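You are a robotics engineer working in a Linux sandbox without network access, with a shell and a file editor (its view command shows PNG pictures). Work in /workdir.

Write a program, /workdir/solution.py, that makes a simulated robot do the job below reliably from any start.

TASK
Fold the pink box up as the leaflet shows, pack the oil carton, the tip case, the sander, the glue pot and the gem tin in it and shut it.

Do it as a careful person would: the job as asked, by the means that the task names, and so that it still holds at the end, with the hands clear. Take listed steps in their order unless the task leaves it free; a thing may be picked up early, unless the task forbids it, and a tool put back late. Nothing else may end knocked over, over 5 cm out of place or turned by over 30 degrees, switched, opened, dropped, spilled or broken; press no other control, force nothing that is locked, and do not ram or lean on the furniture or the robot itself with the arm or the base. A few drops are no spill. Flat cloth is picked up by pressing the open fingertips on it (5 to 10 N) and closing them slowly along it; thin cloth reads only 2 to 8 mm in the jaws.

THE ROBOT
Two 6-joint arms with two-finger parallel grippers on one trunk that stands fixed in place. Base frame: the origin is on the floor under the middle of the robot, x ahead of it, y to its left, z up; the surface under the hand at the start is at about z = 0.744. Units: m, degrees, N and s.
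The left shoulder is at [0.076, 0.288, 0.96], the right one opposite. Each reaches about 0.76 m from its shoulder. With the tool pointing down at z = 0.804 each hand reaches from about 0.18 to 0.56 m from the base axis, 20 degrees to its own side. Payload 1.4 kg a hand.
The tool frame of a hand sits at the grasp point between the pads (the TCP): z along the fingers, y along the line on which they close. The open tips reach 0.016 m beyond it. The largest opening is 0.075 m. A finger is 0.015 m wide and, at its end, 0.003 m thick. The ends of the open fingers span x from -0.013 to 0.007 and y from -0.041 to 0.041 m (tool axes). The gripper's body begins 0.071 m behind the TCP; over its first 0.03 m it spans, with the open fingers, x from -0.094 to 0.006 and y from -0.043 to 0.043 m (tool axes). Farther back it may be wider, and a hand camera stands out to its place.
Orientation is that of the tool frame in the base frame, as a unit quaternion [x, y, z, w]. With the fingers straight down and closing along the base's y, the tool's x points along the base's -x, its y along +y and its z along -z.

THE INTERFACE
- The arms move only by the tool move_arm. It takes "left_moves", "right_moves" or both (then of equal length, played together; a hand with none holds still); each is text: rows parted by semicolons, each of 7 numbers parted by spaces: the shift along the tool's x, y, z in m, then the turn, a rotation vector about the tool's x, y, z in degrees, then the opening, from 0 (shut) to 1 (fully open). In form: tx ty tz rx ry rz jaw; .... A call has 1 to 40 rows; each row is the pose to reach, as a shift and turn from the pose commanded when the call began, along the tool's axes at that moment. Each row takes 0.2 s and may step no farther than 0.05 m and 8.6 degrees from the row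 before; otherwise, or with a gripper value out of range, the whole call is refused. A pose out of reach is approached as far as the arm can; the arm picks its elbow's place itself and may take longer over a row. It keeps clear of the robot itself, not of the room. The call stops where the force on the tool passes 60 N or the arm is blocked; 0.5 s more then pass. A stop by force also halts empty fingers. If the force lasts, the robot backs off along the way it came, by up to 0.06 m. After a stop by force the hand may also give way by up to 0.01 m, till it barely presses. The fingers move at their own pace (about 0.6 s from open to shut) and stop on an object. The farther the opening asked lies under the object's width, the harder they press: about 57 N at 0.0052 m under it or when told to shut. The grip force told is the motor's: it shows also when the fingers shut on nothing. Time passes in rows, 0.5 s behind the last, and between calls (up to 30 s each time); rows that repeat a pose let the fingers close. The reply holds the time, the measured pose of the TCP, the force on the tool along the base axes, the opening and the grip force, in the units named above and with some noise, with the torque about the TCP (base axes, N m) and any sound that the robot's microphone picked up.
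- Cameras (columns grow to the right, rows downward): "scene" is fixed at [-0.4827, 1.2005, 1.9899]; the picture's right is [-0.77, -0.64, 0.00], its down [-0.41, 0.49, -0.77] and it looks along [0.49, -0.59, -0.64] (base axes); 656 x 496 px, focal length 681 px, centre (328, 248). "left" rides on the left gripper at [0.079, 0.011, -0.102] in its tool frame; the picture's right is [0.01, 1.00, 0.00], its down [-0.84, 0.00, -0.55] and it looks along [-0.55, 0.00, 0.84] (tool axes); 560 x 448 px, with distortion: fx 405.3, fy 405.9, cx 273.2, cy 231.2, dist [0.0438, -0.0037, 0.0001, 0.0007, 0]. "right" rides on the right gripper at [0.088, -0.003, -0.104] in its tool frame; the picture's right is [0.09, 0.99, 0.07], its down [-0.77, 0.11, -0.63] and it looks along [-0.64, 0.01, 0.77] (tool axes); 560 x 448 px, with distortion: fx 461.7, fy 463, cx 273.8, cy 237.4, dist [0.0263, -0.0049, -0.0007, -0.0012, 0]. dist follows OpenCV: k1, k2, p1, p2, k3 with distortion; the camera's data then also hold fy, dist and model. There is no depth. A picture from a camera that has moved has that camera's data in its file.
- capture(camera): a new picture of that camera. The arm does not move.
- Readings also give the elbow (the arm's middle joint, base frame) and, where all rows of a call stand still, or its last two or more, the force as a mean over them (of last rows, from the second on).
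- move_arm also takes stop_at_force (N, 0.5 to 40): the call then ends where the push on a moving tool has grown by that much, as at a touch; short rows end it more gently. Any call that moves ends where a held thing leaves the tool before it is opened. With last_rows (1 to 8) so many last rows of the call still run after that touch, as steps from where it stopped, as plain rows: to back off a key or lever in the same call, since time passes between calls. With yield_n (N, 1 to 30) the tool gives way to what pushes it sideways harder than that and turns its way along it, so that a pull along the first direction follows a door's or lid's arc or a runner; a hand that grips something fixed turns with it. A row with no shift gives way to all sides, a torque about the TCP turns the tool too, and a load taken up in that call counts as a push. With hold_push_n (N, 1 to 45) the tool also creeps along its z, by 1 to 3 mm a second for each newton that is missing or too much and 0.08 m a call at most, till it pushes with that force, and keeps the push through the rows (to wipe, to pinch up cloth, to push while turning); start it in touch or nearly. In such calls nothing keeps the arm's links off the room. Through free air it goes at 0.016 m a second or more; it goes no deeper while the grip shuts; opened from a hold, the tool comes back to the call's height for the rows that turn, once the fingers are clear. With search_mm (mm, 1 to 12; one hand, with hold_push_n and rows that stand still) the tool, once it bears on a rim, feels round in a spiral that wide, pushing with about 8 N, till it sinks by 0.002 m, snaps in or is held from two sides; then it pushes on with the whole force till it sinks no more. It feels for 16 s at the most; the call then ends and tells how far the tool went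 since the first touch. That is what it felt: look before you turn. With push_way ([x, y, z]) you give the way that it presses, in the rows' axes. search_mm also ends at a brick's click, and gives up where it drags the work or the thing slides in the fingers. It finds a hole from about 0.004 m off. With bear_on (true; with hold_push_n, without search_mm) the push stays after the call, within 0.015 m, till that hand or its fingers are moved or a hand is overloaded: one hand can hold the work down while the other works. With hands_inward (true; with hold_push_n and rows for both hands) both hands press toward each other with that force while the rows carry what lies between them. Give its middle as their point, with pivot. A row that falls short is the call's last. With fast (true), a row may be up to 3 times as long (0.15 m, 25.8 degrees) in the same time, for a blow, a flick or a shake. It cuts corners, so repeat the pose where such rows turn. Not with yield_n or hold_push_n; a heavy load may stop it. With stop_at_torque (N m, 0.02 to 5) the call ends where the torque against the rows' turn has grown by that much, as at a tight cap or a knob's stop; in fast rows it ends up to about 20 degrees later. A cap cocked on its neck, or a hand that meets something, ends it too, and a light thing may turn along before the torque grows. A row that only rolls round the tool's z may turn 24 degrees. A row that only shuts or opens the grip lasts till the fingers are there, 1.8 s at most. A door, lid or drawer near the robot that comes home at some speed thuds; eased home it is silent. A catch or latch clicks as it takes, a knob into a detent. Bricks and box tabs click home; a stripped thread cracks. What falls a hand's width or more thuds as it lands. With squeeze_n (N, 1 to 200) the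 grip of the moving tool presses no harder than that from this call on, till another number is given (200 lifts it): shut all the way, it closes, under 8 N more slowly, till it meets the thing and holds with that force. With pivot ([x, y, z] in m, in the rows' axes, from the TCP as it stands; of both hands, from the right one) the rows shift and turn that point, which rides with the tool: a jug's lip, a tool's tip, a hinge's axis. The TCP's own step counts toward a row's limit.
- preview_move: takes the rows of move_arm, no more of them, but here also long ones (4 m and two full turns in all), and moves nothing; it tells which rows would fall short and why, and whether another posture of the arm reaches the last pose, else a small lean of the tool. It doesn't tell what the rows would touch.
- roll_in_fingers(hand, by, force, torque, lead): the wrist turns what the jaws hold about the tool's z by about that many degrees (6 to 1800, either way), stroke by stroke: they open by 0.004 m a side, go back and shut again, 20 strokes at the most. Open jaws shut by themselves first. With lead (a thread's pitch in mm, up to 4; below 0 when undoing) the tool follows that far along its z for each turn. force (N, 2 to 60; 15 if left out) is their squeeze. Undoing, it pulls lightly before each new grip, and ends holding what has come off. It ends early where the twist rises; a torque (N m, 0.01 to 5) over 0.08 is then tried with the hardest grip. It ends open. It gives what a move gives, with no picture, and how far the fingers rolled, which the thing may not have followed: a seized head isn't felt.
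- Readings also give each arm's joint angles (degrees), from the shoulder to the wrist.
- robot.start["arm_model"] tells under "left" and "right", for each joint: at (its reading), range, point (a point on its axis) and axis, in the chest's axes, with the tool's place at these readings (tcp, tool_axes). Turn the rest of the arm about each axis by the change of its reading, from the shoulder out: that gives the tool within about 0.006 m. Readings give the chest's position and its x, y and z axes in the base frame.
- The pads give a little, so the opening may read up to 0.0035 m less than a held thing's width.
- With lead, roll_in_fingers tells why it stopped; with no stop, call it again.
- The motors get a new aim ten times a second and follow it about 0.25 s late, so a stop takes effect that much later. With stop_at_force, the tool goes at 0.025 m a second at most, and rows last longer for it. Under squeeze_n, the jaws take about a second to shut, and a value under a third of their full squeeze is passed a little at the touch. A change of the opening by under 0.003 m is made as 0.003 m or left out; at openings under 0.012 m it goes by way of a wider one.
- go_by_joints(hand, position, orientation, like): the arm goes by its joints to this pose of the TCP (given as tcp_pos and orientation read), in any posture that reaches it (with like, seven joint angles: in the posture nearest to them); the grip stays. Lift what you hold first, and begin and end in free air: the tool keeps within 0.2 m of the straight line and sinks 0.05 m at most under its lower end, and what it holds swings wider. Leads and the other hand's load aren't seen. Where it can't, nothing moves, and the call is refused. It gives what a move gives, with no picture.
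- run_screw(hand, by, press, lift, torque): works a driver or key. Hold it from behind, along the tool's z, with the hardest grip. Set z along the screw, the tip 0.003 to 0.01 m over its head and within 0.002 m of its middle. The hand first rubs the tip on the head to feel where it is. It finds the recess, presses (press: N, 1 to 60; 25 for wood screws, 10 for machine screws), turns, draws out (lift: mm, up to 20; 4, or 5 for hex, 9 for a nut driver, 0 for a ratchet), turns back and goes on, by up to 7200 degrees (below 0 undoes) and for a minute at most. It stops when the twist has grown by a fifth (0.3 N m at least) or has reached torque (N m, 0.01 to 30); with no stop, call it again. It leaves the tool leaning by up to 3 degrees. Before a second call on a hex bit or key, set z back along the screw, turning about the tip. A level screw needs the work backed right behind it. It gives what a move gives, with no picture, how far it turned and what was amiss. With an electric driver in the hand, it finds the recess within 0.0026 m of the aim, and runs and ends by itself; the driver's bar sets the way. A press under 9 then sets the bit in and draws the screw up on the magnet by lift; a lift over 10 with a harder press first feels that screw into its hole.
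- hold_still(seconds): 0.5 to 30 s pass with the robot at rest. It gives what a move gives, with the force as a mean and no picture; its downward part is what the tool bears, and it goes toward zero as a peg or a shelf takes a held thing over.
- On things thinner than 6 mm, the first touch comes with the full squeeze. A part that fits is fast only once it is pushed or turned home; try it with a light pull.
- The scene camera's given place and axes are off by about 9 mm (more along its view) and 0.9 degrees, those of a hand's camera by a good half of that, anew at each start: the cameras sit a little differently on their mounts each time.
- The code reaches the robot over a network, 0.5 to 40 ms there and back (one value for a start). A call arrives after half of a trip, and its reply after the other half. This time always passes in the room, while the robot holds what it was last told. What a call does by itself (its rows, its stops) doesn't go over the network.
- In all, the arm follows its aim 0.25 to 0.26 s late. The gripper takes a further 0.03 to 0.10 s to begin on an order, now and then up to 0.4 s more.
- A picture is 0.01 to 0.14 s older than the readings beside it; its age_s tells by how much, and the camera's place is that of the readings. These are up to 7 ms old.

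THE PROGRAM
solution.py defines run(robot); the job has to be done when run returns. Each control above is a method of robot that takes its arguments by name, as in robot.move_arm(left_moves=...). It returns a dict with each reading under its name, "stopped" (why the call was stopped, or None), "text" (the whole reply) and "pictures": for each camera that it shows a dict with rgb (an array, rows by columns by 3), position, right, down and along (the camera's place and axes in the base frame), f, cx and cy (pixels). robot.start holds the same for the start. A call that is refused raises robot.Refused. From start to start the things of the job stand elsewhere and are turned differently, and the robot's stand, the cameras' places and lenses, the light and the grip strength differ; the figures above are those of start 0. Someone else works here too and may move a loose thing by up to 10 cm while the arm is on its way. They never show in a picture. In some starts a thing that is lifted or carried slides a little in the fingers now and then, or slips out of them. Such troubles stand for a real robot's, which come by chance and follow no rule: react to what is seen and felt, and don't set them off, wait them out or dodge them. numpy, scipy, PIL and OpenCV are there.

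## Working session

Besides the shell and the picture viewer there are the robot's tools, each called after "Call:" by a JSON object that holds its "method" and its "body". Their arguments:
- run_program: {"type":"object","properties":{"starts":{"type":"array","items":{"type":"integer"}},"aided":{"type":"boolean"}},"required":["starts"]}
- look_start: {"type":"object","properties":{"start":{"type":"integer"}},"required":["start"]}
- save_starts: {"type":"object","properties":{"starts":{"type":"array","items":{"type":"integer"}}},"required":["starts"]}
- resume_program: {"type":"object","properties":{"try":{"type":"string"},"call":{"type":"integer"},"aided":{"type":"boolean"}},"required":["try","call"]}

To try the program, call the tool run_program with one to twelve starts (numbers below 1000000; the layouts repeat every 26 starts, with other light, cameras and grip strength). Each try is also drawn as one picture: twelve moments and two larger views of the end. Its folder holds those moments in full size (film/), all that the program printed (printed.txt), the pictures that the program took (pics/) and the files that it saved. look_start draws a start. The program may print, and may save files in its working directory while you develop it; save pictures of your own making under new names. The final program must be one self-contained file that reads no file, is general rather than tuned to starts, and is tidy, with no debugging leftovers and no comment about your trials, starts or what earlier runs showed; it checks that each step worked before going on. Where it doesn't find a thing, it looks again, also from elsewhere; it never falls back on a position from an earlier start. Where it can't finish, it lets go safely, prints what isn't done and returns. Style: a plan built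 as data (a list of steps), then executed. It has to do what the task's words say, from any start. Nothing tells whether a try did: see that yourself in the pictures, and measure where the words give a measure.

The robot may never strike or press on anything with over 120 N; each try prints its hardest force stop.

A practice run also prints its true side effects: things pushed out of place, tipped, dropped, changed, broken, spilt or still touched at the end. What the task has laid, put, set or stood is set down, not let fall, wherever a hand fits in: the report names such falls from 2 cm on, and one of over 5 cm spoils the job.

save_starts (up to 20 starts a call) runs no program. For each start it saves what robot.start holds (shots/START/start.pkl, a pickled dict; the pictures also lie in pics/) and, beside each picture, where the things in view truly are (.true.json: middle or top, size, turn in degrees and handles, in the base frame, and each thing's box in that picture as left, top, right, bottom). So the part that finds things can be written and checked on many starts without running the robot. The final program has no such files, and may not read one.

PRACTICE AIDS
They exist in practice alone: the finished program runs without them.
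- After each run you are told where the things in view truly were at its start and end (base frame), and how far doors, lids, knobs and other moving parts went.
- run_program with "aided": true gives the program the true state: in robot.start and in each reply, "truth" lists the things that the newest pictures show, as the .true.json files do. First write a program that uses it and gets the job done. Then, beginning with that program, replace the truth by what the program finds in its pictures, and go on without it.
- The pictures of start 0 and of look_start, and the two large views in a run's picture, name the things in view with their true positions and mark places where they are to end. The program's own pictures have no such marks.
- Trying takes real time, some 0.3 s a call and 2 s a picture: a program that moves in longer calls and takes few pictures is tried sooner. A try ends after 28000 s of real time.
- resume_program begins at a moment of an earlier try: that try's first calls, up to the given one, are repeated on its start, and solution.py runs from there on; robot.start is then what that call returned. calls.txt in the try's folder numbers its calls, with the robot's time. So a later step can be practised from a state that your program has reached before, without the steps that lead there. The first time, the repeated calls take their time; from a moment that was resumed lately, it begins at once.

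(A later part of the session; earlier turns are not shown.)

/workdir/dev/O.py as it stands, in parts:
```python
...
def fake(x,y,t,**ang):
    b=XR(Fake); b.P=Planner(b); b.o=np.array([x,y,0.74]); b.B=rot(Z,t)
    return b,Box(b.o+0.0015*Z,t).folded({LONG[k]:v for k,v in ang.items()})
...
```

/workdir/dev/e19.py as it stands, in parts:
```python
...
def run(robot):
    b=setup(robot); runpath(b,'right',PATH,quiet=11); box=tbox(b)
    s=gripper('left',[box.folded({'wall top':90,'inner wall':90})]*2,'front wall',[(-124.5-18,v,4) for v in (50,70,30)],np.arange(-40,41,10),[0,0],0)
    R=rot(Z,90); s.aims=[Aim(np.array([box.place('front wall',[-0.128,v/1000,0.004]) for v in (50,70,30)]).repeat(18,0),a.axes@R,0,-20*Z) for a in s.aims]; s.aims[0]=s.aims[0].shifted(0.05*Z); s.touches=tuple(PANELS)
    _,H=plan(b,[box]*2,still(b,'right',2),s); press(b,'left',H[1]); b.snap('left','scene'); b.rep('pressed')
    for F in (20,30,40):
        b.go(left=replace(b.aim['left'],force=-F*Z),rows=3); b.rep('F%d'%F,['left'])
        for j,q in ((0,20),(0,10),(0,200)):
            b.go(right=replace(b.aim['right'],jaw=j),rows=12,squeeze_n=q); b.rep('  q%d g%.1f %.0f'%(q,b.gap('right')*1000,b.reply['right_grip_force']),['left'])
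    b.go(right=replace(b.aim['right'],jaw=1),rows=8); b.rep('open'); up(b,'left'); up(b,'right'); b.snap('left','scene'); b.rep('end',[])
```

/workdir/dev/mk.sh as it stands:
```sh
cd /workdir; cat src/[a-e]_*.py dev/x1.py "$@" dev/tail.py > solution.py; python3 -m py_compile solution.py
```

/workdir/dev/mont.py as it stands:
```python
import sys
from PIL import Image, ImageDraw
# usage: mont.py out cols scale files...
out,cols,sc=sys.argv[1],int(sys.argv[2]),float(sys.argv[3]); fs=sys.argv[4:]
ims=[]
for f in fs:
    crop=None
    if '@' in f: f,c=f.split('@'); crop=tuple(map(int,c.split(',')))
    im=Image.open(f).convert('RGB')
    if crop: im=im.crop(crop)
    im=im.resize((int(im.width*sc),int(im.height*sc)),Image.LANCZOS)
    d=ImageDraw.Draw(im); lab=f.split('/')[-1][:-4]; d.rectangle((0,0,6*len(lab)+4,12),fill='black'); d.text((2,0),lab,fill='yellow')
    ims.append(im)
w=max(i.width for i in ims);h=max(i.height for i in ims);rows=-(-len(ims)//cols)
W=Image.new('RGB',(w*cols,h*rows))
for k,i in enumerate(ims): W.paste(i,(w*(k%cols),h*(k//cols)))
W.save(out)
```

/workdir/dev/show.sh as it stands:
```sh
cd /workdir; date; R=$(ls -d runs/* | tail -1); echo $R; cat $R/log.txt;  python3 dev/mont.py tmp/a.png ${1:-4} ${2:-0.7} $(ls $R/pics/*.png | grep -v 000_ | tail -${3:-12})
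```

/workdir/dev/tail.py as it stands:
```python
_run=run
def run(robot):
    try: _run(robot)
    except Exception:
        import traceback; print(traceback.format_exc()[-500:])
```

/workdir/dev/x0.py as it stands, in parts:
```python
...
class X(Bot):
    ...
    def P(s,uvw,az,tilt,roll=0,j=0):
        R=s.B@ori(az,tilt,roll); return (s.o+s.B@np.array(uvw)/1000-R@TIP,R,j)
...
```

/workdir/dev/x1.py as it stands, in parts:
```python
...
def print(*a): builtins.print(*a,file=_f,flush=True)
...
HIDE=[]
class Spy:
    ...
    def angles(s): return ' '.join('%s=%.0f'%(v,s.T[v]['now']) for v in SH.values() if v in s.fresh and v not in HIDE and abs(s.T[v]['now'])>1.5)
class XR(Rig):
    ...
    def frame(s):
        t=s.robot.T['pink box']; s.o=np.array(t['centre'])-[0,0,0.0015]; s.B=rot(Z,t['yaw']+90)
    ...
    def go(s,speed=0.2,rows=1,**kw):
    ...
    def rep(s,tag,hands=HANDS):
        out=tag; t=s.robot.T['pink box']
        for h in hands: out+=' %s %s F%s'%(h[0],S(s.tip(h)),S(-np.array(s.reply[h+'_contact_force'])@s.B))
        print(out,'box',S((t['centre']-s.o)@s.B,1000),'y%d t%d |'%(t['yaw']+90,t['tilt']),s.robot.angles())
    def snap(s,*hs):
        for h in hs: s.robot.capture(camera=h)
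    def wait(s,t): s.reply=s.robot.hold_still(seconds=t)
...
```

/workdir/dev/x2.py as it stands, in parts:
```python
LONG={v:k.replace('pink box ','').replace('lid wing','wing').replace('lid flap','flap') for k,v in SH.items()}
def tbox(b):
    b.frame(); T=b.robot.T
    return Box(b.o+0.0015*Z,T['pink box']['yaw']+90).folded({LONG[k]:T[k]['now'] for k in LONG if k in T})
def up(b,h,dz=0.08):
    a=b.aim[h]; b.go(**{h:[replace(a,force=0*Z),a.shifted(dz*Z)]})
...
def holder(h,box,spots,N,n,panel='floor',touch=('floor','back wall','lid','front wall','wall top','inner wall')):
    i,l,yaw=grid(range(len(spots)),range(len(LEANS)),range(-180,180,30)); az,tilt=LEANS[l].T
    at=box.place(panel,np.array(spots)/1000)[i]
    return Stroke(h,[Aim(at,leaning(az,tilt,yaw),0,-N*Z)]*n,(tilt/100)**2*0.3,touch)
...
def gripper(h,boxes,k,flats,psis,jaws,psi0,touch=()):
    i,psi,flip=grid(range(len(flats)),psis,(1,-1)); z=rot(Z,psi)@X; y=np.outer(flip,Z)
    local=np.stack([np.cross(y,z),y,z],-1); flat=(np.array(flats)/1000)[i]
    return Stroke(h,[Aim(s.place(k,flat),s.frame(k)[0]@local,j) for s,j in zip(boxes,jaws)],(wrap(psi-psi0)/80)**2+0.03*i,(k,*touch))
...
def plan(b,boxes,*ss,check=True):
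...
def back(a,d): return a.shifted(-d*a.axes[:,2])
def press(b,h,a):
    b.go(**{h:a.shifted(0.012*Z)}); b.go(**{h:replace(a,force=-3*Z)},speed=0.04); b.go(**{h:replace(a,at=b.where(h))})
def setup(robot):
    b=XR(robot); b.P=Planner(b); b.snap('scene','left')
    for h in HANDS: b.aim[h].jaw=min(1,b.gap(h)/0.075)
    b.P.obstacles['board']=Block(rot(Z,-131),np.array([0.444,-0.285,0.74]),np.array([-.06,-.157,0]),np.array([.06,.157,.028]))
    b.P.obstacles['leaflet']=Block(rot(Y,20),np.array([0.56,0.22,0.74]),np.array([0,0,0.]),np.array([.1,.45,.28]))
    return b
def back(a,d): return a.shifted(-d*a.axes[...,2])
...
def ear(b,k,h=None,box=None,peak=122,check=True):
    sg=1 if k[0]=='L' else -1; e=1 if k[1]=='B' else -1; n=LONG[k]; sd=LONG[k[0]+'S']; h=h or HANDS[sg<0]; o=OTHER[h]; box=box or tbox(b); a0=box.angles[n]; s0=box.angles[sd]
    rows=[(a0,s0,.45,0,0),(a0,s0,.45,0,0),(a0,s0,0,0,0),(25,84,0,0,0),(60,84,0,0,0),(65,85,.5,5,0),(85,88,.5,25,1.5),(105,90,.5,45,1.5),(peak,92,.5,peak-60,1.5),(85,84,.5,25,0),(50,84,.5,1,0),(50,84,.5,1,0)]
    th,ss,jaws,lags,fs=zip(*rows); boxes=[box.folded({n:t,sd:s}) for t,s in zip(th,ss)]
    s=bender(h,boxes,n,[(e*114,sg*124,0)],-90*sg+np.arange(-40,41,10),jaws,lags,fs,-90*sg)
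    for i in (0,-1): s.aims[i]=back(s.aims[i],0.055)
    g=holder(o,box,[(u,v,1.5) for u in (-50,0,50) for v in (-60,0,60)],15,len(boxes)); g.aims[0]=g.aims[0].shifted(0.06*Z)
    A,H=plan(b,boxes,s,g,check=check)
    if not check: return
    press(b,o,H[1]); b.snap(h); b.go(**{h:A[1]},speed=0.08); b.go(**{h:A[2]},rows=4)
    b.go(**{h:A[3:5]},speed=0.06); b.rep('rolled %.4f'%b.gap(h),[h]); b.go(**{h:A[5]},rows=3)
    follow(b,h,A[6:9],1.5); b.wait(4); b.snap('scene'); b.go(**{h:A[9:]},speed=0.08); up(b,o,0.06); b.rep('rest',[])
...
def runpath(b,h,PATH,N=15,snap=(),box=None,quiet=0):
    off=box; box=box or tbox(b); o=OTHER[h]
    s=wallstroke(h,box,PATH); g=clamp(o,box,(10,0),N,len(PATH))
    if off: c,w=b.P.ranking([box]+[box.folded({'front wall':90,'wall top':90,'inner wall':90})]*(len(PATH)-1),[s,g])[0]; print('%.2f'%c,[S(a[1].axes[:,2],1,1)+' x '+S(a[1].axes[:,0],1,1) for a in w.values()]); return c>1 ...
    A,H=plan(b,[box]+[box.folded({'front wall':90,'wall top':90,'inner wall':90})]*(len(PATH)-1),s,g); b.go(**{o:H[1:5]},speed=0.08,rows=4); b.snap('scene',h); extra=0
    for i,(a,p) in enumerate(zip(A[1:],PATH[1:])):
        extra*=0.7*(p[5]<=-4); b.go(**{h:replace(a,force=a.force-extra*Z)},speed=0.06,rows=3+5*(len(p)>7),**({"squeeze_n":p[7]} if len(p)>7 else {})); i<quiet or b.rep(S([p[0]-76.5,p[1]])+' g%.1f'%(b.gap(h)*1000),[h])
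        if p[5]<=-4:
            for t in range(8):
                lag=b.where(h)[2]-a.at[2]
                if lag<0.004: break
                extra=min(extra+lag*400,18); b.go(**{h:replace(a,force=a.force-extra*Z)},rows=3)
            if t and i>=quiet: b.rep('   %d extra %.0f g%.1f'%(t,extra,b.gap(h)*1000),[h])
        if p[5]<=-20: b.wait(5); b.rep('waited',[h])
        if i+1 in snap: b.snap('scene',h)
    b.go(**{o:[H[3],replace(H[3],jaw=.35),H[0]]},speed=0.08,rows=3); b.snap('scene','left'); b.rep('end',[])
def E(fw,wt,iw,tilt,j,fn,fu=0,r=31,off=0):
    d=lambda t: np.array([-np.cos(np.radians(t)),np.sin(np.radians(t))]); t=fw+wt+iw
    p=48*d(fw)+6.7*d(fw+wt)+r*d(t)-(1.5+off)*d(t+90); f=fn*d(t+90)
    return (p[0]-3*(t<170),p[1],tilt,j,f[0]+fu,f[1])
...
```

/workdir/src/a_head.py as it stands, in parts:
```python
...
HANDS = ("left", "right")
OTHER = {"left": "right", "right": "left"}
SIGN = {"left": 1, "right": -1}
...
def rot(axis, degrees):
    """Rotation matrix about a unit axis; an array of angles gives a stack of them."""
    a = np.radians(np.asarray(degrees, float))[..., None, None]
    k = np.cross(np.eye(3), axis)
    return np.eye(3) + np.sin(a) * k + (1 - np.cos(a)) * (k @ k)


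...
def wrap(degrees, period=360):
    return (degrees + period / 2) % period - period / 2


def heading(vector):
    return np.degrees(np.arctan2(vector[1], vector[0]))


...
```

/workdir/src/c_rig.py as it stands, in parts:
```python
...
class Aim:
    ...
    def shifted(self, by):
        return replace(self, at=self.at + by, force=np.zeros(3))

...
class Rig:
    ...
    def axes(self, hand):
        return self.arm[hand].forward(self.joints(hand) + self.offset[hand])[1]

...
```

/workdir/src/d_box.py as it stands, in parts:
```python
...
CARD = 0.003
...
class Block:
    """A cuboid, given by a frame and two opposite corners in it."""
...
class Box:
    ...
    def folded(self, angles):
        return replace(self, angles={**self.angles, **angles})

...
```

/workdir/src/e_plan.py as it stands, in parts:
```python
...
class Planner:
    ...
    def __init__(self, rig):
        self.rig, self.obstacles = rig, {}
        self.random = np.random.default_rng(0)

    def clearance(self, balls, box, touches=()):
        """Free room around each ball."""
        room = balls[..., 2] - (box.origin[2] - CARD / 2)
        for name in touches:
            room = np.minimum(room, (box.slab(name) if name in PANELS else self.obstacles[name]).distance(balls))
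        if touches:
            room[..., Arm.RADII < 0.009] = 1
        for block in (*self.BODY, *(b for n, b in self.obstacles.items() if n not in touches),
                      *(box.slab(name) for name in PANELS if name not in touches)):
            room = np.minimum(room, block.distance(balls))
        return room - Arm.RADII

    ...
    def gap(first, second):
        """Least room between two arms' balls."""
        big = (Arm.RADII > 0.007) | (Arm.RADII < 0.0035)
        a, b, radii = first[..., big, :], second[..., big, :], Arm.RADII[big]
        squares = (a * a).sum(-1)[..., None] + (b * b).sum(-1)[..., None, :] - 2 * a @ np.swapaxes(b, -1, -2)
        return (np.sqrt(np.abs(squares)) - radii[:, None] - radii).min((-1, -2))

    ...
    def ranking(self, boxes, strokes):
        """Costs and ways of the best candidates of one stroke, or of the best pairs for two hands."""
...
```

```bash
cd /workdir && bash dev/show.sh 2 0.9 4 | cut -c1-170
```

```text
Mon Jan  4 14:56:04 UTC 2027
runs/051_start15
plan 0.13 (0.4s) r at -110,-0,56 z 0.4,0.5,-0.8 x 0.3,-0.9,-0.4 l at 10,99,25 z 0.0,-0.1,-1.0 x -1.0,-0.0,-0.0
-132,42 g50.0 r -110,-1,57 F4,3,-3 box 2,6,1 y3 t0 | LS=90 RS=86 LFE=87 FW=51 WT=44 IW=68
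-116,31 g50.0 r -95,-0,47 F2,1,-0 box 2,6,1 y3 t0 | LS=90 RS=86 LFE=87 FW=52 WT=44 IW=68
-102,30 g44.0 r -81,-0,46 F2,0,-1 box 2,6,1 y3 t0 | LS=90 RS=86 LFE=88 FW=59 WT=45 IW=70
-88,31 g41.0 r -73,-1,44 F4,2,-2 box 2,6,1 y3 t0 | LS=90 RS=87 LFE=88 FW=68 WT=45 IW=71
-76,31 g41.3 r -61,-1,43 F12,6,-4 box 2,6,1 y3 t0 | LS=90 RS=86 LFE=89 FW=87 WT=45 IW=71
-74,28 g34.6 r -63,-2,35 F4,2,-4 box 2,6,1 y3 t0 | LS=90 RS=86 LFE=89 FW=87 WT=50 IW=78
-60,28 g23.2 r -69,0,32 F2,2,-1 box 2,6,1 y3 t0 | LS=90 RS=87 LFE=90 FW=88 WT=54 IW=96
-74,25 g14.3 r -72,0,32 F2,2,-2 box 2,6,1 y3 t0 | LS=90 RS=88 LFE=90 FW=89 WT=62 IW=107
-74,25 g11.1 r -73,1,32 F3,1,-2 box 2,6,1 y3 t0 | LS=90 RS=88 LFE=90 FW=90 WT=63 IW=112
-74,25 g9.2 r -73,1,32 F1,-0,-2 box 2,6,1 y3 t0 | LS=90 RS=88 LFE=90 FW=90 WT=64 IW=115
-74,25 g9.2 r -73,1,32 F0,-0,-2 box 2,6,1 y3 t0 | LS=90 RS=88 LFE=90 FW=90 WT=64 IW=115
-74,25 g8.9 r -74,1,32 F-1,-1,-2 box 2,6,1 y3 t0 | LS=90 RS=88 LFE=90 FW=90 WT=64 IW=116
-74,25 g74.8 r -71,0,31 F-0,1,-0 box 2,6,1 y3 t0 | LS=90 RS=86 LFE=87 FW=52 WT=45 IW=72
-74,90 g74.8 r -73,-1,94 F2,3,1 box 2,6,1 y3 t0 | LS=90 RS=86 LFE=87 FW=52 WT=45 IW=72
end box 2,6,1 y3 t0 | LS=86 RS=86 LFE=84 FW=52 WT=45 IW=71
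```

```bash
cd /workdir
python3 - <<'E'
import json,glob,numpy as np,collections
D=collections.defaultdict(list)
for s in range(26):
    T={}
    for f in glob.glob('shots/%d/pics/*.true.json'%s):
        J=json.load(open(f)); J=J if isinstance(J,list) else J.get('things',J)
        T.update({t['name']:t for t in J})
    b=T['pink box']; c=np.array(b['centre'])
    for n,t in T.items():
        if 'pivot' in t:
            p=np.array(t['pivot']); D[n].append([np.linalg.norm(p-c),np.linalg.norm(np.array(t['centre'])-p),np.linalg.norm(np.array(t['handles'][0])-p) if 'handles' in t else 0,p[2]-c[2],t['centre'][2]-c[2]])
    D['z'].append([b['foot_top_z'][1]-b['foot_top_z'][0],c[2]-b['foot_top_z'][0]])
for n,v in D.items(): print(n,len(v),np.round(np.mean(v,0)*1000,2))
E
```

```text
pink box right front ear 25 [141.74  29.14  52.08   0.     0.  ]
pink box front wall 26 [76.65 24.09  0.    0.    0.  ]
pink box right side 23 [96.65 23.97  0.    0.    0.  ]
pink box wall top 26 [124.7    3.37   0.     0.     0.  ]
pink box inner wall 26 [131.22  23.91  39.51   0.     0.  ]
pink box right back ear 16 [141.72  27.01  47.83   0.     0.  ]
pink box back wall 25 [76.65 24.16  0.    0.    0.  ]
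pink box left front ear 25 [141.58  29.18  52.92   0.     0.  ]
z 26 [3.  1.5]
pink box left side 19 [96.36 24.33  0.    0.    0.  ]
pink box left back ear 5 [141.62  27.25  48.97   0.     0.  ]
pink box left lid wing 1 [216.93  18.68  34.99   0.     0.  ]
```

```bash
cd /workdir && cat > dev/e20.py <<'E'
HIDE+=['LBE','RBE','LS','LFE']
PATH=[(-60,110,30,50,0,0,-1),(-55,42,30,50,0,0,-1),(-40,31,30,50,0,0,-1),(-26,30,30,45,1,-1,-1),(-12,31,30,42,2,-1,-1),(0,31,28,40,3,-1,-1),(2,28,20,36,2,-3,-1),
(16,28,15,25,0,0,1,200),(3,25,10,16,0,0,0,200),(3,25,0,0,0,0,0,200),(3,25,-8,0,0,0,0,200),(3,25,-16,0,0,-10,0,200),(3,25,-16,0,0,-20,0,200),(3,25,-16,0,0,-20,0,10),(3,25,0,0,0,-20,0,10),(3,25,0,15,-6,-10,0,200),(3,25,0,15,0,0,0,200),(3,25,0,75,0,0,0),(3,90,0,75,0,0,0)]
def run(robot):
    b=setup(robot); runpath(b,'right',PATH,quiet=6)
E
sed -i 's/        if p\[5\]<=-4:/        if p[5]<=-4 and len(p)<8:/; /if p\[5\]<=-20: b.wait/d' dev/x2.py
bash dev/mk.sh dev/x2.py dev/e20.py
```

```text
(no output)
```

Call:
{"method": "resume_program", "body": {"try": "048_start15", "call": 219, "aided": true}}

```text
start 15: the program ran to its end; ended at 372 s after 28 calls; force stops 0; side effects: none; picture: runs/052_start15/film.png
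truly, at the start (base frame, m): pink box middle [0.407, 0.054, 0.741], turned -92.0 degrees; oil carton middle [0.534, -0.373, 0.757], turned 80.0 degrees; pink box inside top [0.409, 0.054, 0.742], turned -92.0 degrees; tip case middle [0.472, -0.321, 0.756], turned 96.0 degrees; sander middle [0.426, -0.288, 0.757], turned 80.0 degrees; glue pot middle [0.368, -0.253, 0.757], turned 171.0 degrees; gem tin middle [0.367, -0.18, 0.758], turned -13.0 degrees; pink box wall top middle [0.279, 0.059, 0.741], turned to -0.0 degrees (shut 90.0, open 0.0); pink box inner wall middle [0.252, 0.06, 0.741], turned to 0.0 degrees (shut 90.0, open 0.0); pink box front wall middle [0.307, 0.058, 0.741], turned to -0.0 degrees (shut 90.0, open 0.0); pink box right front ear middle [0.301, -0.063, 0.741], turned to -0.0 degrees (shut 90.0, open 0.0); kit goods board middle [0.444, -0.285, 0.744], turned -131.0 degrees; pink box right side middle [0.403, -0.066, 0.741], turned to 0.0 degrees (shut 90.0, open 0.0); pink box left front ear middle [0.309, 0.178, 0.741], turned to -0.0 degrees (shut 90.0, open 0.0); pink box left side middle [0.412, 0.175, 0.741], turned to 0.0 degrees (shut 90.0, open 0.0); pink box back wall middle [0.508, 0.051, 0.741], turned to -0.0 degrees (shut 90.0, open 0.0)
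truly, at the end (base frame, m): pink box middle [0.476, 0.068, 0.741], turned -87.0 degrees; pink box inside top [0.477, 0.069, 0.742], turned -87.0 degrees; sander middle [0.426, -0.288, 0.757], turned 80.0 degrees; glue pot middle [0.368, -0.253, 0.757], turned 171.0 degrees; pink box wall top middle [0.402, 0.064, 0.789], turned to 83.7 degrees (shut 90.0, open 0.0); pink box left side middle [0.47, 0.165, 0.765], turned to 90.5 degrees (shut 90.0, open 0.0); pink box inner wall middle [0.406, 0.065, 0.766], turned to 95.4 degrees (shut 90.0, open 0.0); pink box front wall middle [0.399, 0.064, 0.765], turned to 89.4 degrees (shut 90.0, open 0.0); pink box left back ear middle [0.553, 0.143, 0.764], turned to 71.6 degrees (shut 90.0, open 0.0); pink box right side middle [0.481, -0.028, 0.765], turned to 89.1 degrees (shut 90.0, open 0.0); pink box back wall middle [0.576, 0.074, 0.741], turned to 0.0 degrees (shut 90.0, open 0.0); pink box right back ear middle [0.563, 0.001, 0.765], turned to 66.0 degrees (shut 90.0, open 0.0); pink box left lid wing middle [0.669, 0.189, 0.741], turned to 0.2 degrees (shut 90.0, open 0.0); pink box lid middle [0.671, 0.079, 0.741], turned to -0.0 degrees (shut 90.0, open 0.0); pink box right lid wing middle [0.68, -0.031, 0.741], turned to 0.1 degrees (shut 90.0, open 0.0); leaflet middle [0.646, 0.432, 0.872], turned -87.0 degrees
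truly, parts that move: pink box wall top turns from 90 (shut) to 0 (open) degrees: -0 at the start, -0 to 86.5 on the way, 83.7 at the end; pink box inner wall turns from 90 (shut) to 0 (open) degrees: 0 at the start, 0 to 105.9 on the way, 95.4 at the end; pink box front wall turns from 90 (shut) to 0 (open) degrees: -0 at the start, -0 to 90.6 on the way, 89.4 at the end; pink box right front ear turns from 90 (shut) to 0 (open) degrees: -0 at the start, -0 to 84.3 on the way, 84 at the end; pink box right side turns from 90 (shut) to 0 (open) degrees: 0 at the start, 0 to 89.1 on the way, 89.1 at the end; pink box left front ear turns from 90 (shut) to 0 (open) degrees: -0 at the start, -0 to 90 on the way, 89.6 at the end; pink box left side turns from 90 (shut) to 0 (open) degrees: 0 at the start, 0 to 90.5 on the way, 90.5 at the end; pink box back wall turns from 90 (shut) to 0 (open) degrees: -0 at the start, -0 to 0.1 on the way, 0 at the end
```

```bash
cd /workdir && bash dev/show.sh 2 0.9 4 | cut -c1-170
```

```text
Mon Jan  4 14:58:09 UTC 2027
runs/052_start15
plan 0.17 (0.5s) r at -110,-20,56 z 0.4,0.5,-0.8 x 0.3,-0.9,-0.4 l at 10,99,25 z 0.0,-0.1,-1.0 x -1.0,-0.0,-0.0
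-60,28 g23.5 r -70,-20,32 F1,2,-2 box 1,6,1 y3 t0 | RS=87 FW=88 WT=53 IW=95
-74,25 g16.2 r -72,-21,30 F2,1,-1 box 1,6,1 y3 t0 | RS=87 FW=89 WT=58 IW=106
-74,25 g9.2 r -74,-21,30 F1,1,-1 box 1,6,1 y3 t0 | RS=88 FW=90 WT=75 IW=106
  !! heard: click, click
-74,25 g9.2 r -73,-22,31 F15,7,-3 box 2,5,1 y4 t0 | RS=89 FW=90 WT=79 IW=101
-74,25 g12.2 r -72,-24,28 F11,5,-11 box 4,6,1 y4 t0 | RS=89 FW=91 WT=86 IW=94
-74,25 g12.2 r -72,-25,27 F3,2,-21 box 4,6,1 y4 t0 | RS=89 FW=91 WT=86 IW=94
-74,25 g12.7 r -72,-25,26 F4,1,-20 box 4,6,1 y4 t0 | RS=89 FW=90 WT=86 IW=94
-74,25 g10.0 r -74,-30,6 F-7,-5,-10 box 4,6,1 y4 t0 | RS=89 FW=90 WT=85 IW=95
-74,25 g15.7 r -84,-27,7 F-8,-2,-2 box 0,4,1 y3 t0 | RS=89 FW=90 WT=85 IW=95
-74,25 g15.1 r -73,-23,26 F-2,-2,2 box 0,4,2 y3 t1 | RS=89 FW=89 WT=84 IW=95
-74,25 g75.1 r -75,-21,27 F-1,-1,1 box 0,4,2 y3 t1 | RS=89 FW=89 WT=84 IW=95
-74,90 g75.1 r -73,-21,94 F-0,-0,2 box 0,5,1 y3 t0 | RS=89 FW=89 WT=84 IW=95
end box 1,4,1 y3 t0 | RS=89 FW=89 WT=84 IW=95
```

```bash
cd /workdir
tail -3 runs/052_start15/calls.txt
cat > dev/e21.py <<'E'
HIDE+=['LBE','RBE','LS','LFE','RFE']
PATH=[(-80,125,20,0,0,0),E(40,0,33,20,0,0,off=20),E(40,0,33,20,0,1),E(60,2,38,20,0,2),E(80,3,42,20,20,3),E(90,5,50,20,40,4),E(91,7,65,20,55,5,2),E(91,9,81,20,55,6,2),E(91,12,95,20,55,8,3),E(91,15,110,20,55,9,4),
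(10,28,14,0,0,0,0,200),(3,27,12,0,0,0,0,200),(3,27,12,0,0,0,0,200)]+[(3,27,0,0,0,-3,0,200),(3,27,-18,0,0,-3,0,200),(3,27,0,22,0,0,0,200),(3,27,14,22,0,0,0,200),(3,27,14,0,0,0,0,200)]*3+[(3,25,0,75,0,0,0),(3,90,0,75,0,0,0)]
def run(robot):
    b=setup(robot); runpath(b,'right',PATH,quiet=9)
E
bash dev/mk.sh dev/x2.py dev/e21.py
```

```text
245 371.6 s move_arm
246 371.6 s capture
247 371.6 s capture
```

Call:
{"method": "resume_program", "body": {"try": "037_start15", "call": 172, "aided": true}}

```text
start 15: the program ran to its end; ended at 324 s after 43 calls; force stops 0; side effects: none; picture: runs/053_start15/film.png
truly, at the start (base frame, m): pink box middle [0.407, 0.054, 0.741], turned -92.0 degrees; oil carton middle [0.534, -0.373, 0.757], turned 80.0 degrees; pink box inside top [0.409, 0.054, 0.742], turned -92.0 degrees; tip case middle [0.472, -0.321, 0.756], turned 96.0 degrees; sander middle [0.426, -0.288, 0.757], turned 80.0 degrees; glue pot middle [0.368, -0.253, 0.757], turned 171.0 degrees; gem tin middle [0.367, -0.18, 0.758], turned -13.0 degrees; pink box wall top middle [0.279, 0.059, 0.741], turned to -0.0 degrees (shut 90.0, open 0.0); pink box inner wall middle [0.252, 0.06, 0.741], turned to 0.0 degrees (shut 90.0, open 0.0); pink box front wall middle [0.307, 0.058, 0.741], turned to -0.0 degrees (shut 90.0, open 0.0); pink box right front ear middle [0.301, -0.063, 0.741], turned to -0.0 degrees (shut 90.0, open 0.0); kit goods board middle [0.444, -0.285, 0.744], turned -131.0 degrees; pink box right side middle [0.403, -0.066, 0.741], turned to 0.0 degrees (shut 90.0, open 0.0); pink box left front ear middle [0.309, 0.178, 0.741], turned to -0.0 degrees (shut 90.0, open 0.0); pink box left side middle [0.412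, 0.175, 0.741], turned to 0.0 degrees (shut 90.0, open 0.0); pink box back wall middle [0.508, 0.051, 0.741], turned to -0.0 degrees (shut 90.0, open 0.0)
truly, at the end (base frame, m): pink box middle [0.471, 0.064, 0.741], turned -87.0 degrees; pink box inside top [0.473, 0.064, 0.742], turned -87.0 degrees; sander middle [0.426, -0.288, 0.757], turned 80.0 degrees; glue pot middle [0.368, -0.253, 0.757], turned 171.0 degrees; pink box wall top middle [0.398, 0.06, 0.789], turned to 79.1 degrees (shut 90.0, open 0.0); pink box left side middle [0.465, 0.161, 0.765], turned to 89.1 degrees (shut 90.0, open 0.0); pink box inner wall middle [0.401, 0.06, 0.766], turned to 99.9 degrees (shut 90.0, open 0.0); pink box front wall middle [0.394, 0.059, 0.765], turned to 89.5 degrees (shut 90.0, open 0.0); pink box left back ear middle [0.548, 0.14, 0.765], turned to 71.6 degrees (shut 90.0, open 0.0); pink box left front ear middle [0.394, 0.127, 0.765], turned to 89.6 degrees (shut 90.0, open 0.0); pink box right side middle [0.477, -0.033, 0.765], turned to 89.2 degrees (shut 90.0, open 0.0); pink box back wall middle [0.572, 0.07, 0.741], turned to 0.0 degrees (shut 90.0, open 0.0); pink box right back ear middle [0.559, -0.003, 0.765], turned to 66.0 degrees (shut 90.0, open 0.0); pink box left lid wing middle [0.663, 0.186, 0.741], turned to 0.4 degrees (shut 90.0, open 0.0); pink box lid middle [0.667, 0.076, 0.741], turned to -0.0 degrees (shut 90.0, open 0.0); leaflet middle [0.646, 0.432, 0.872], turned -87.0 degrees
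truly, parts that move: pink box wall top turns from 90 (shut) to 0 (open) degrees: -0 at the start, -0 to 91 on the way, 79.1 at the end; pink box inner wall turns from 90 (shut) to 0 (open) degrees: 0 at the start, 0 to 125.8 on the way, 99.9 at the end; pink box front wall turns from 90 (shut) to 0 (open) degrees: -0 at the start, -0 to 90.6 on the way, 89.5 at the end; pink box right front ear turns from 90 (shut) to 0 (open) degrees: -0 at the start, -0 to 91.5 on the way, 89.6 at the end; pink box right side turns from 90 (shut) to 0 (open) degrees: 0 at the start, 0 to 89.2 on the way, 89.2 at the end; pink box left front ear turns from 90 (shut) to 0 (open) degrees: -0 at the start, -0 to 90.1 on the way, 89.6 at the end; pink box left side turns from 90 (shut) to 0 (open) degrees: 0 at the start, 0 to 89.6 on the way, 89.1 at the end; pink box back wall turns from 90 (shut) to 0 (open) degrees: -0 at the start, -0.5 to 0.1 on the way, 0 at the end
```

```bash
cd /workdir && bash dev/show.sh 2 0.9 4 | cut -c1-170
```

```text
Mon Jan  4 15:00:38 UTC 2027
runs/053_start15
plan 0.17 (0.7s) r at -151,-20,60 z 0.3,0.5,-0.8 x 0.2,-0.9,-0.5 l at 10,103,24 z 0.0,-0.3,-1.0 x -1.0,-0.0,-0.0
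-66,28 g28.1 r -65,-22,34 F7,4,-2 box 2,4,1 y3 t0 | RS=84 FW=90 WT=20 IW=114
-74,27 g15.4 r -73,-20,32 F-0,1,-3 box 2,4,1 y3 t0 | RS=86 FW=90 WT=37 IW=123
-74,27 g13.0 r -73,-21,32 F-1,-1,-1 box 2,3,1 y3 t0 | RS=87 FW=90 WT=40 IW=126
-74,27 g8.4 r -74,-22,31 F2,-0,-3 box 2,3,1 y3 t0 | RS=88 FW=91 WT=58 IW=121
-74,27 g12.4 r -70,-26,33 F10,4,-4 box 6,2,2 y5 t0 | RS=88 FW=91 WT=71 IW=109
-74,27 g20.3 r -66,-22,35 F-7,-5,2 box 6,3,1 y5 t0 | RS=88 FW=88 WT=50 IW=106
-74,27 g20.3 r -67,-22,35 F-5,-6,2 box 6,3,1 y5 t0 | RS=88 FW=88 WT=48 IW=103
  !! stopped in row 1 (right hand): the held thing left the tool; the commanded pose is now the measured one
-74,27 g13.5 r -71,-21,33 F-0,3,-5 box 5,2,1 y4 t0 | RS=88 FW=90 WT=51 IW=117
-74,27 g8.9 r -72,-22,33 F1,1,-6 box 5,2,1 y4 t0 | RS=88 FW=90 WT=71 IW=110
  !! heard: click, click
-74,27 g12.4 r -71,-24,33 F11,5,-5 box 5,2,1 y4 t0 | RS=89 FW=91 WT=86 IW=95
-74,27 g22.1 r -74,-20,29 F-11,-6,3 box 5,2,1 y4 t0 | RS=89 FW=90 WT=72 IW=106
-74,27 g22.1 r -71,-21,29 F-7,-6,3 box 5,2,1 y4 t0 | RS=89 FW=90 WT=72 IW=106
-74,27 g15.1 r -70,-20,30 F-4,-2,0 box 4,2,1 y4 t0 | RS=89 FW=90 WT=73 IW=106
-74,27 g9.2 r -73,-22,30 F5,5,-5 box 4,2,1 y4 t0 | RS=89 FW=90 WT=84 IW=96
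-74,27 g12.7 r -71,-24,31 F10,4,-6 box 6,2,1 y4 t0 | RS=89 FW=91 WT=91 IW=90
-74,27 g22.4 r -74,-20,28 F-2,-1,1 box 6,2,1 y4 t0 | RS=89 FW=90 WT=79 IW=100
-74,27 g22.4 r -72,-21,29 F-2,-2,0 box 6,2,1 y4 t0 | RS=89 FW=90 WT=79 IW=100
-74,27 g15.1 r -70,-20,30 F-2,-2,0 box 5,2,1 y4 t0 | RS=89 FW=90 WT=80 IW=100
-74,25 g74.5 r -75,-21,25 F10,5,-2 box 5,2,1 y4 t0 | RS=89 FW=90 WT=79 IW=100
-74,90 g74.5 r -75,-20,91 F1,-0,2 box 5,2,1 y4 t0 | RS=89 FW=90 WT=79 IW=100
end box 4,2,1 y3 t0 | RS=89 FW=90 WT=79 IW=100
```

```bash
cd /workdir
cat dev/O.py dev/S.py
```

```text
import sys,os; sys.path.insert(0,'/workdir/dev')
exec(open('/workdir/dev/S.py').read()); os.chdir('/workdir/tmp')
exec(open('/workdir/dev/x1.py').read().replace("file=_f,","")); exec(open('/workdir/dev/x2.py').read())
class Fake: start={**start(15),'truth':list(truth(15).values())}; Refused=Exception
def fake(x,y,t,**ang):
    b=XR(Fake); b.P=Planner(b); b.o=np.array([x,y,0.74]); b.B=rot(Z,t)
    return b,Box(b.o+0.0015*Z,t).folded({LONG[k]:v for k,v in ang.items()})
def tryplan(tag,*a):
    builtins.print(tag,end=' ')
    try: return plan(*a,check=False)
    except Failed: pass
def why(b,boxes,ways,touches={}):
    B={}
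    for h,w in ways.items():
        arm=b.arm[h]; out=[]; B[h]=[]
        for a,box in zip(w,boxes):
            q,room=arm.inverse(*a.pose); bl=arm.balls(q,a.jaw); B[h].append(bl); cl=b.P.clearance(bl,box,touches.get(h,tuple(PANELS))); J=np.minimum(q-arm.limits[:,0],arm.limits[:,1]-q)
            out.append((room,J.argmin()+1 if abs(J.min()-room)<1e-6 else 0,cl.min()*1000,cl.argmin(),1000*min((k.distance(bl)-Arm.RADII).min() for k in b.P.BODY)))
        o=np.array(out); i,k,m=o[:,0].argmin(),o[:,2].argmin(),o[:,4].argmin()
        builtins.print('   ',h,'room %.0f J%d @%d'%(o[i,0],o[i,1],i),'clear %.0f ball%d @%d'%(o[k,2],o[k,3],k),'body %.0f @%d'%(o[m,4],m))
    if len(B)>1: g=b.P.gap(*map(np.array,B.values())); builtins.print('    gap %.0f @%d'%(g.min()*1000,g.argmin()))
import glob,pickle,json,re,sys
for _f in sorted(glob.glob('/workdir/src/*.py')): exec(compile(open(_f).read(),_f,'exec'))
from PIL import Image
np.set_printoptions(precision=3, suppress=True, linewidth=200)
def start(s): return pickle.load(open(f'/workdir/shots/{s}/start.pkl','rb'))
def truth(s):
    T={}
    for f in glob.glob(f'/workdir/shots/{s}/pics/*.true.json'): T.update({t['name']:t for t in json.load(open(f))['things']})
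    return T
```

```bash
cd /workdir && cat > tmp/o1.py <<'E'
exec(open('/workdir/dev/O.py').read())
def one(b,box,k,h,ths,lid0,lid1):
    n=LONG[k]; sg=1 if k[0]=='L' else -1
    boxes=[box.folded({n:t,'back wall':lid0[0]+s*(lid1[0]-lid0[0]),'lid':lid0[1]+s*(lid1[1]-lid0[1])}) for t,s in zip(ths,np.linspace(0,1,len(ths)))]
    if k=='FL': s=gripper(h,boxes,n,[(281,v,0) for v in (0,30,-30)],180+np.arange(-40,41,10),[0]*len(ths),180,('lid',))
    else: s=gripper(h,boxes,n,[(235,sg*105,0),(200,sg*105,0)],-90*sg+np.arange(-40,41,10),[0]*len(ths),-90*sg,('lid',))
    c,w=b.P.ranking(boxes,[s])[0]
    z=boxes[0].frame(n)[0].T@w[h][0].axes[:,2]
    return c,wrap(heading(z)-(180 if k=='FL' else -90*sg))
L=[(40,0),(52,0),(52,40),(80,40)]
for x,y,t in [(.33,.05,0),(.40,.05,0),(.33,.15,0),(.40,.15,0),(.46,.15,0),(.36,.15,25),(.40,.15,-25)]:
    b,box=fake(x,y,t,LS=90,RS=90,LFE=90,RFE=90,LBE=85,RBE=85,FW=90,WT=90,IW=90)
    for k in ('LW','RW','FL'):
        out=''
        for rng in ((0,148),(0,100),(55,148)):
            R=[(*one(b,box,k,h,np.linspace(*rng,5),l0,l1),h[0],l0,l1) for h in HANDS for l0 in L[1:3] for l1 in L]
            c,psi,h,l0,l1=min(R); out+=' | %.2f %s psi%3d %s>%s'%(c,h,psi,sum(l0),sum(l1))
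        builtins.print(x,y,t,k,out)
E
time python3 tmp/o1.py
```

```text
0.33 0.05 0 LW  | 4.03 l psi-40 92>92 | 0.06 l psi-20 92>40 | 4.03 l psi-40 52>92
0.33 0.05 0 RW  | 21.62 r psi 40 92>92 | 0.02 r psi 10 92>40 | 4.06 l psi 40 92>120
0.33 0.05 0 FL  | 2.50 r psi-30 92>40 | 0.02 l psi 10 92>40 | 0.44 r psi  0 92>40
0.4 0.05 0 LW  | 4.03 l psi-40 92>92 | 0.05 l psi-10 92>40 | 4.03 l psi-40 92>92
0.4 0.05 0 RW  | 68.44 r psi 40 92>92 | 0.02 r psi 10 92>52 | 4.14 l psi-30 52>40
0.4 0.05 0 FL  | 2.49 r psi-40 92>40 | 0.06 l psi 10 92>40 | 0.41 r psi  0 92>40
0.33 0.15 0 LW  | 4.03 l psi-40 92>92 | 0.25 l psi-40 92>52 | 0.41 l psi  0 52>52
0.33 0.15 0 RW  | 163.82 r psi 40 52>92 | 0.00 r psi  0 52>52 | 0.42 l psi  0 52>52
0.33 0.15 0 FL  | 2.45 r psi-40 92>40 | 0.00 l psi  0 92>40 | 0.54 r psi  0 92>40
0.4 0.15 0 LW  | 4.03 l psi-40 92>120 | 0.25 l psi-40 92>92 | 0.41 l psi  0 52>52
0.4 0.15 0 RW  | 194.84 r psi 40 92>120 | 0.00 r psi  0 52>52 | 0.45 l psi-10 52>52
0.4 0.15 0 FL  | 12.00 l psi 40 92>40 | 0.02 l psi 10 92>40 | 1.22 r psi-20 92>40
0.46 0.15 0 LW  | 11.87 l psi-40 92>120 | 3.76 l psi-40 92>92 | 0.44 l psi 10 52>52
0.46 0.15 0 RW  | 160.82 r psi 40 92>120 | 0.06 r psi 20 92>92 | 0.48 l psi-10 52>52
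0.46 0.15 0 FL  | 7.39 l psi 30 92>40 | 2.03 l psi 30 92>40 | 0.50 l psi  0 92>40
0.36 0.15 25 LW  | 5.37 l psi-40 92>92 | 0.05 l psi-10 92>40 | 5.37 l psi-40 52>92
0.36 0.15 25 RW  | 42.70 r psi 30 92>120 | 33.33 r psi 10 92>52 | 4.23 r psi 40 92>120
0.36 0.15 25 FL  | 40.44 l psi  0 92>40 | 0.01 l psi  0 92>40 | 0.45 r psi-10 92>40
0.4 0.15 -25 LW  | 124.30 l psi-40 92>92 | 124.30 l psi-40 92>52 | 0.41 l psi  0 52>52
0.4 0.15 -25 RW  | 112.05 l psi 40 92>92 | 0.14 r psi 30 52>92 | 0.42 l psi  0 52>40
0.4 0.15 -25 FL  | 1.32 r psi-30 92>40 | 0.25 r psi-40 92>40 | 1.17 r psi-30 92>40
real	0m27.984s
user	0m27.556s
sys	0m0.140s
```

```bash
cd /workdir && python3 - <<'E'
s=open('src/e_plan.py').read()
s=s.replace("self.rig, self.obstacles = rig, {}","self.rig, self.obstacles, self.table = rig, {}, 0.739").replace("balls[..., 2] - (box.origin[2] - CARD / 2)","balls[..., 2] - self.table")
open('src/e_plan.py','w').write(s)
E
cat >> dev/x2.py <<'E'
def raise_lid(b,h='right',box=None,check=True,H=0.06):
    o=OTHER[h]; sg=SIGN[h]; box=box or tbox(b); hi=replace(box,origin=box.origin+H*Z); k=h+' wing'
    F=lambda t,l=0: box.folded({'back wall':t,'lid':l})
    boxes=[box,box,box,hi,hi,hi,F(20),F(20),F(45),F(70),F(91,8),F(70),F(54),F(54),F(54)]
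    g=gripper(o,boxes,o+' side',[(u,-sg*120,0) for u in (35,20,45)],90*sg+np.arange(-40,41,10),[.35,.35]+[0]*11+[.35,.35],90*sg,(o+' front ear',o+' back ear','back wall'))
    g.aims[7:12]=[replace(a,force=-12*Z) for a in g.aims[7:12]]
    s=gripper(h,[hi]*3+boxes[3:],k,[(u,sg*103,0) for u in (200,180,225)],-90*sg+np.arange(-40,41,10),[.7]*5+[0]*8+[.5,.5],-90*sg,('lid',))
    for i in (0,1,2,3,-1): s.aims[i]=back(s.aims[i],0.06)
    for i in (0,-1): g.aims[i]=back(g.aims[i],0.06)
    A,G=plan(b,boxes,s,g,check=check)
    if not check: return
    for i in range(1,len(A)):
        b.go(**{h:A[i],o:G[i]},speed=0.08,rows=4)
        if i in (3,5,7,8,10,12): b.snap('scene'); b.rep('%d g%.1f'%(i,b.gap(h)*1000),[h])
        if i==3: b.snap(h)
        if i==10: b.wait(4)
    b.snap('scene'); b.rep('rest',[])
def roll(b,k,h,peak,lid1=None,box=None,check=True):
    o=OTHER[h]; box=box or tbox(b); n=LONG[k]; sg=1 if k[0]=='L' else -1; a0=box.angles[n]; rest=0.58*peak+2; bw=box.angles['back wall']; bw1=bw if lid1 is None else lid1
    ths=[a0,a0,a0,*np.linspace(a0,peak,5)[1:],(peak+rest)/2,rest,rest,rest]; bws=[bw]*3+[*np.linspace(bw,bw1,5)[1:],bw1,bw,bw,bw]; jaws=[.5,.5]+[0]*7+[.4,.4]
    boxes=[box.folded({n:t,'back wall':w}) for t,w in zip(ths,bws)]
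    if k=='FL': s=gripper(h,boxes,n,[(281,v,0) for v in (0,30,-30,55,-55)],180+np.arange(-70,71,10),jaws,180,('lid',))
    else: s=gripper(h,boxes,n,[(u,sg*105,0) for u in (215,235,195)],-90*sg+np.arange(-40,41,10),jaws,-90*sg,('lid',))
    for i in (0,-1): s.aims[i]=back(s.aims[i],0.05)
    g=holder(o,box,[(u,v,1.5) for u in (-40,0,40) for v in (-60,-30,0,30,60)],15,len(boxes),touch=('floor',)); g.aims[0]=g.aims[0].shifted(0.07*Z)
    A,H=plan(b,boxes,s,g,check=check)
    if not check: return
    press(b,o,H[1]); b.snap(h); b.go(**{h:A[1]},speed=0.08); b.go(**{h:A[2]},rows=4)
    b.go(**{h:A[3:7]},speed=0.06,rows=5); b.wait(5); b.snap('scene'); b.rep('rolled %.4f'%b.gap(h),[h]); b.go(**{h:A[7:9]},speed=0.06); b.go(**{h:A[9]},rows=3); b.go(**{h:A[10]}); up(b,o,0.07); b.rep('rest',[])
E
cat > tmp/o2.py <<'E'
exec(open('/workdir/dev/O.py').read())
def T(tag,f,*a,**k):
    builtins.print(tag,end=' ')
    try: f(*a,**k,check=False)
    except Failed: pass
for x,y,t in [(.34,.13,0),(.38,.18,0)]:
    b,box=fake(x,y,t,LS=90,RS=90,LFE=90,RFE=90,LBE=85,RBE=85,FW=90,WT=90,IW=90)
    b.P.obstacles['leaflet']=Block(rot(Y,20),np.array([0.56,0.22,0.74]),np.array([0,0,0.]),np.array([.1,.45,.28]))
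    T('raise',raise_lid,b,box=box)
    for l in (0,30):
      bx=box.folded({'back wall':54,'lid':l})
      T('RW',roll,b,'RW','right',100,box=bx); T('LW',roll,b,'LW','left',100,box=bx); T('FL',roll,b,'FL','left',110,box=bx)
E
python3 tmp/o2.py
```

```text
raise plan 5.18 (0.4s) r at 225,-163,61 z 0.0,1.0,0.0 x -1.0,0.0,0.0 l at 20,96,25 z 0.5,-0.0,-0.9 x -0.9,-0.0,-0.5
RW plan 0.04 (1.4s) r at 170,-105,130 z 0.0,1.0,0.0 x -0.6,0.0,-0.8 l at -40,60,3 z -0.1,-0.2,-1.0 x -0.0,1.0,-0.2
LW plan 240.21 (1.2s) l at 146,105,97 z -0.4,-0.8,-0.5 x -0.5,0.6,-0.6 r at 0,-60,3 z -0.3,0.2,-0.9 x 0.5,-0.8,-0.3
FL plan 140.17 (1.3s) l at 197,-55,167 z -0.2,-0.9,-0.3 x 0.6,-0.3,0.8 r at 0,-30,3 z 0.0,0.5,-0.9 x -0.0,-0.9,-0.5
RW plan 0.08 (1.3s) r at 117,-105,150 z -0.0,1.0,-0.2 x -0.1,-0.2,-1.0 l at -40,0,3 z 0.0,-0.5,-0.9 x -0.9,0.4,-0.2
LW plan 2.34 (1.2s) l at 114,105,130 z -0.1,-0.8,-0.6 x -0.1,0.6,-0.8 r at 0,0,3 z 0.4,0.4,-0.9 x -0.9,0.1,-0.4
FL plan 39.88 (1.2s) l at 121,-55,196 z -0.0,-0.9,-0.3 x 0.1,-0.3,0.9 r at -40,-60,3 z 0.1,0.2,-1.0 x -1.0,0.0,-0.1
raise plan 7.85 (0.3s) r at 180,-163,61 z 0.0,1.0,0.0 x -1.0,0.0,0.0 l at 20,96,25 z 0.6,-0.0,-0.8 x -0.8,-0.0,-0.6
RW plan 0.06 (1.2s) r at 158,-105,113 z 0.0,1.0,0.0 x -0.6,0.0,-0.8 l at 0,30,3 z 0.3,-0.1,-0.9 x -0.8,-0.5,-0.2
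LW plan 352.77 (1.2s) l at 170,105,130 z 0.3,-0.9,0.4 x -0.5,-0.5,-0.7 r at 0,0,3 z -0.1,0.6,-0.8 x -0.0,-0.8,-0.6
FL plan 240.64 (1.3s) l at 197,-55,167 z -0.2,-0.9,-0.3 x 0.6,-0.3,0.8 r at 0,0,3 z 0.5,0.4,-0.8 x -0.9,0.1,-0.5
RW plan 0.08 (1.3s) r at 117,-105,150 z -0.0,1.0,-0.2 x -0.1,-0.2,-1.0 l at -40,0,3 z 0.0,-0.5,-0.9 x -0.9,0.4,-0.2
LW plan 47.76 (1.2s) l at 112,105,110 z -0.1,-0.8,-0.6 x -0.1,0.6,-0.8 r at 0,0,3 z 0.4,0.4,-0.9 x -0.9,0.1,-0.4
FL plan 33.22 (1.3s) l at 121,-55,196 z -0.0,-0.9,-0.3 x 0.1,-0.3,0.9 r at -40,-60,3 z 0.1,0.2,-1.0 x -1.0,0.0,-0.1
```

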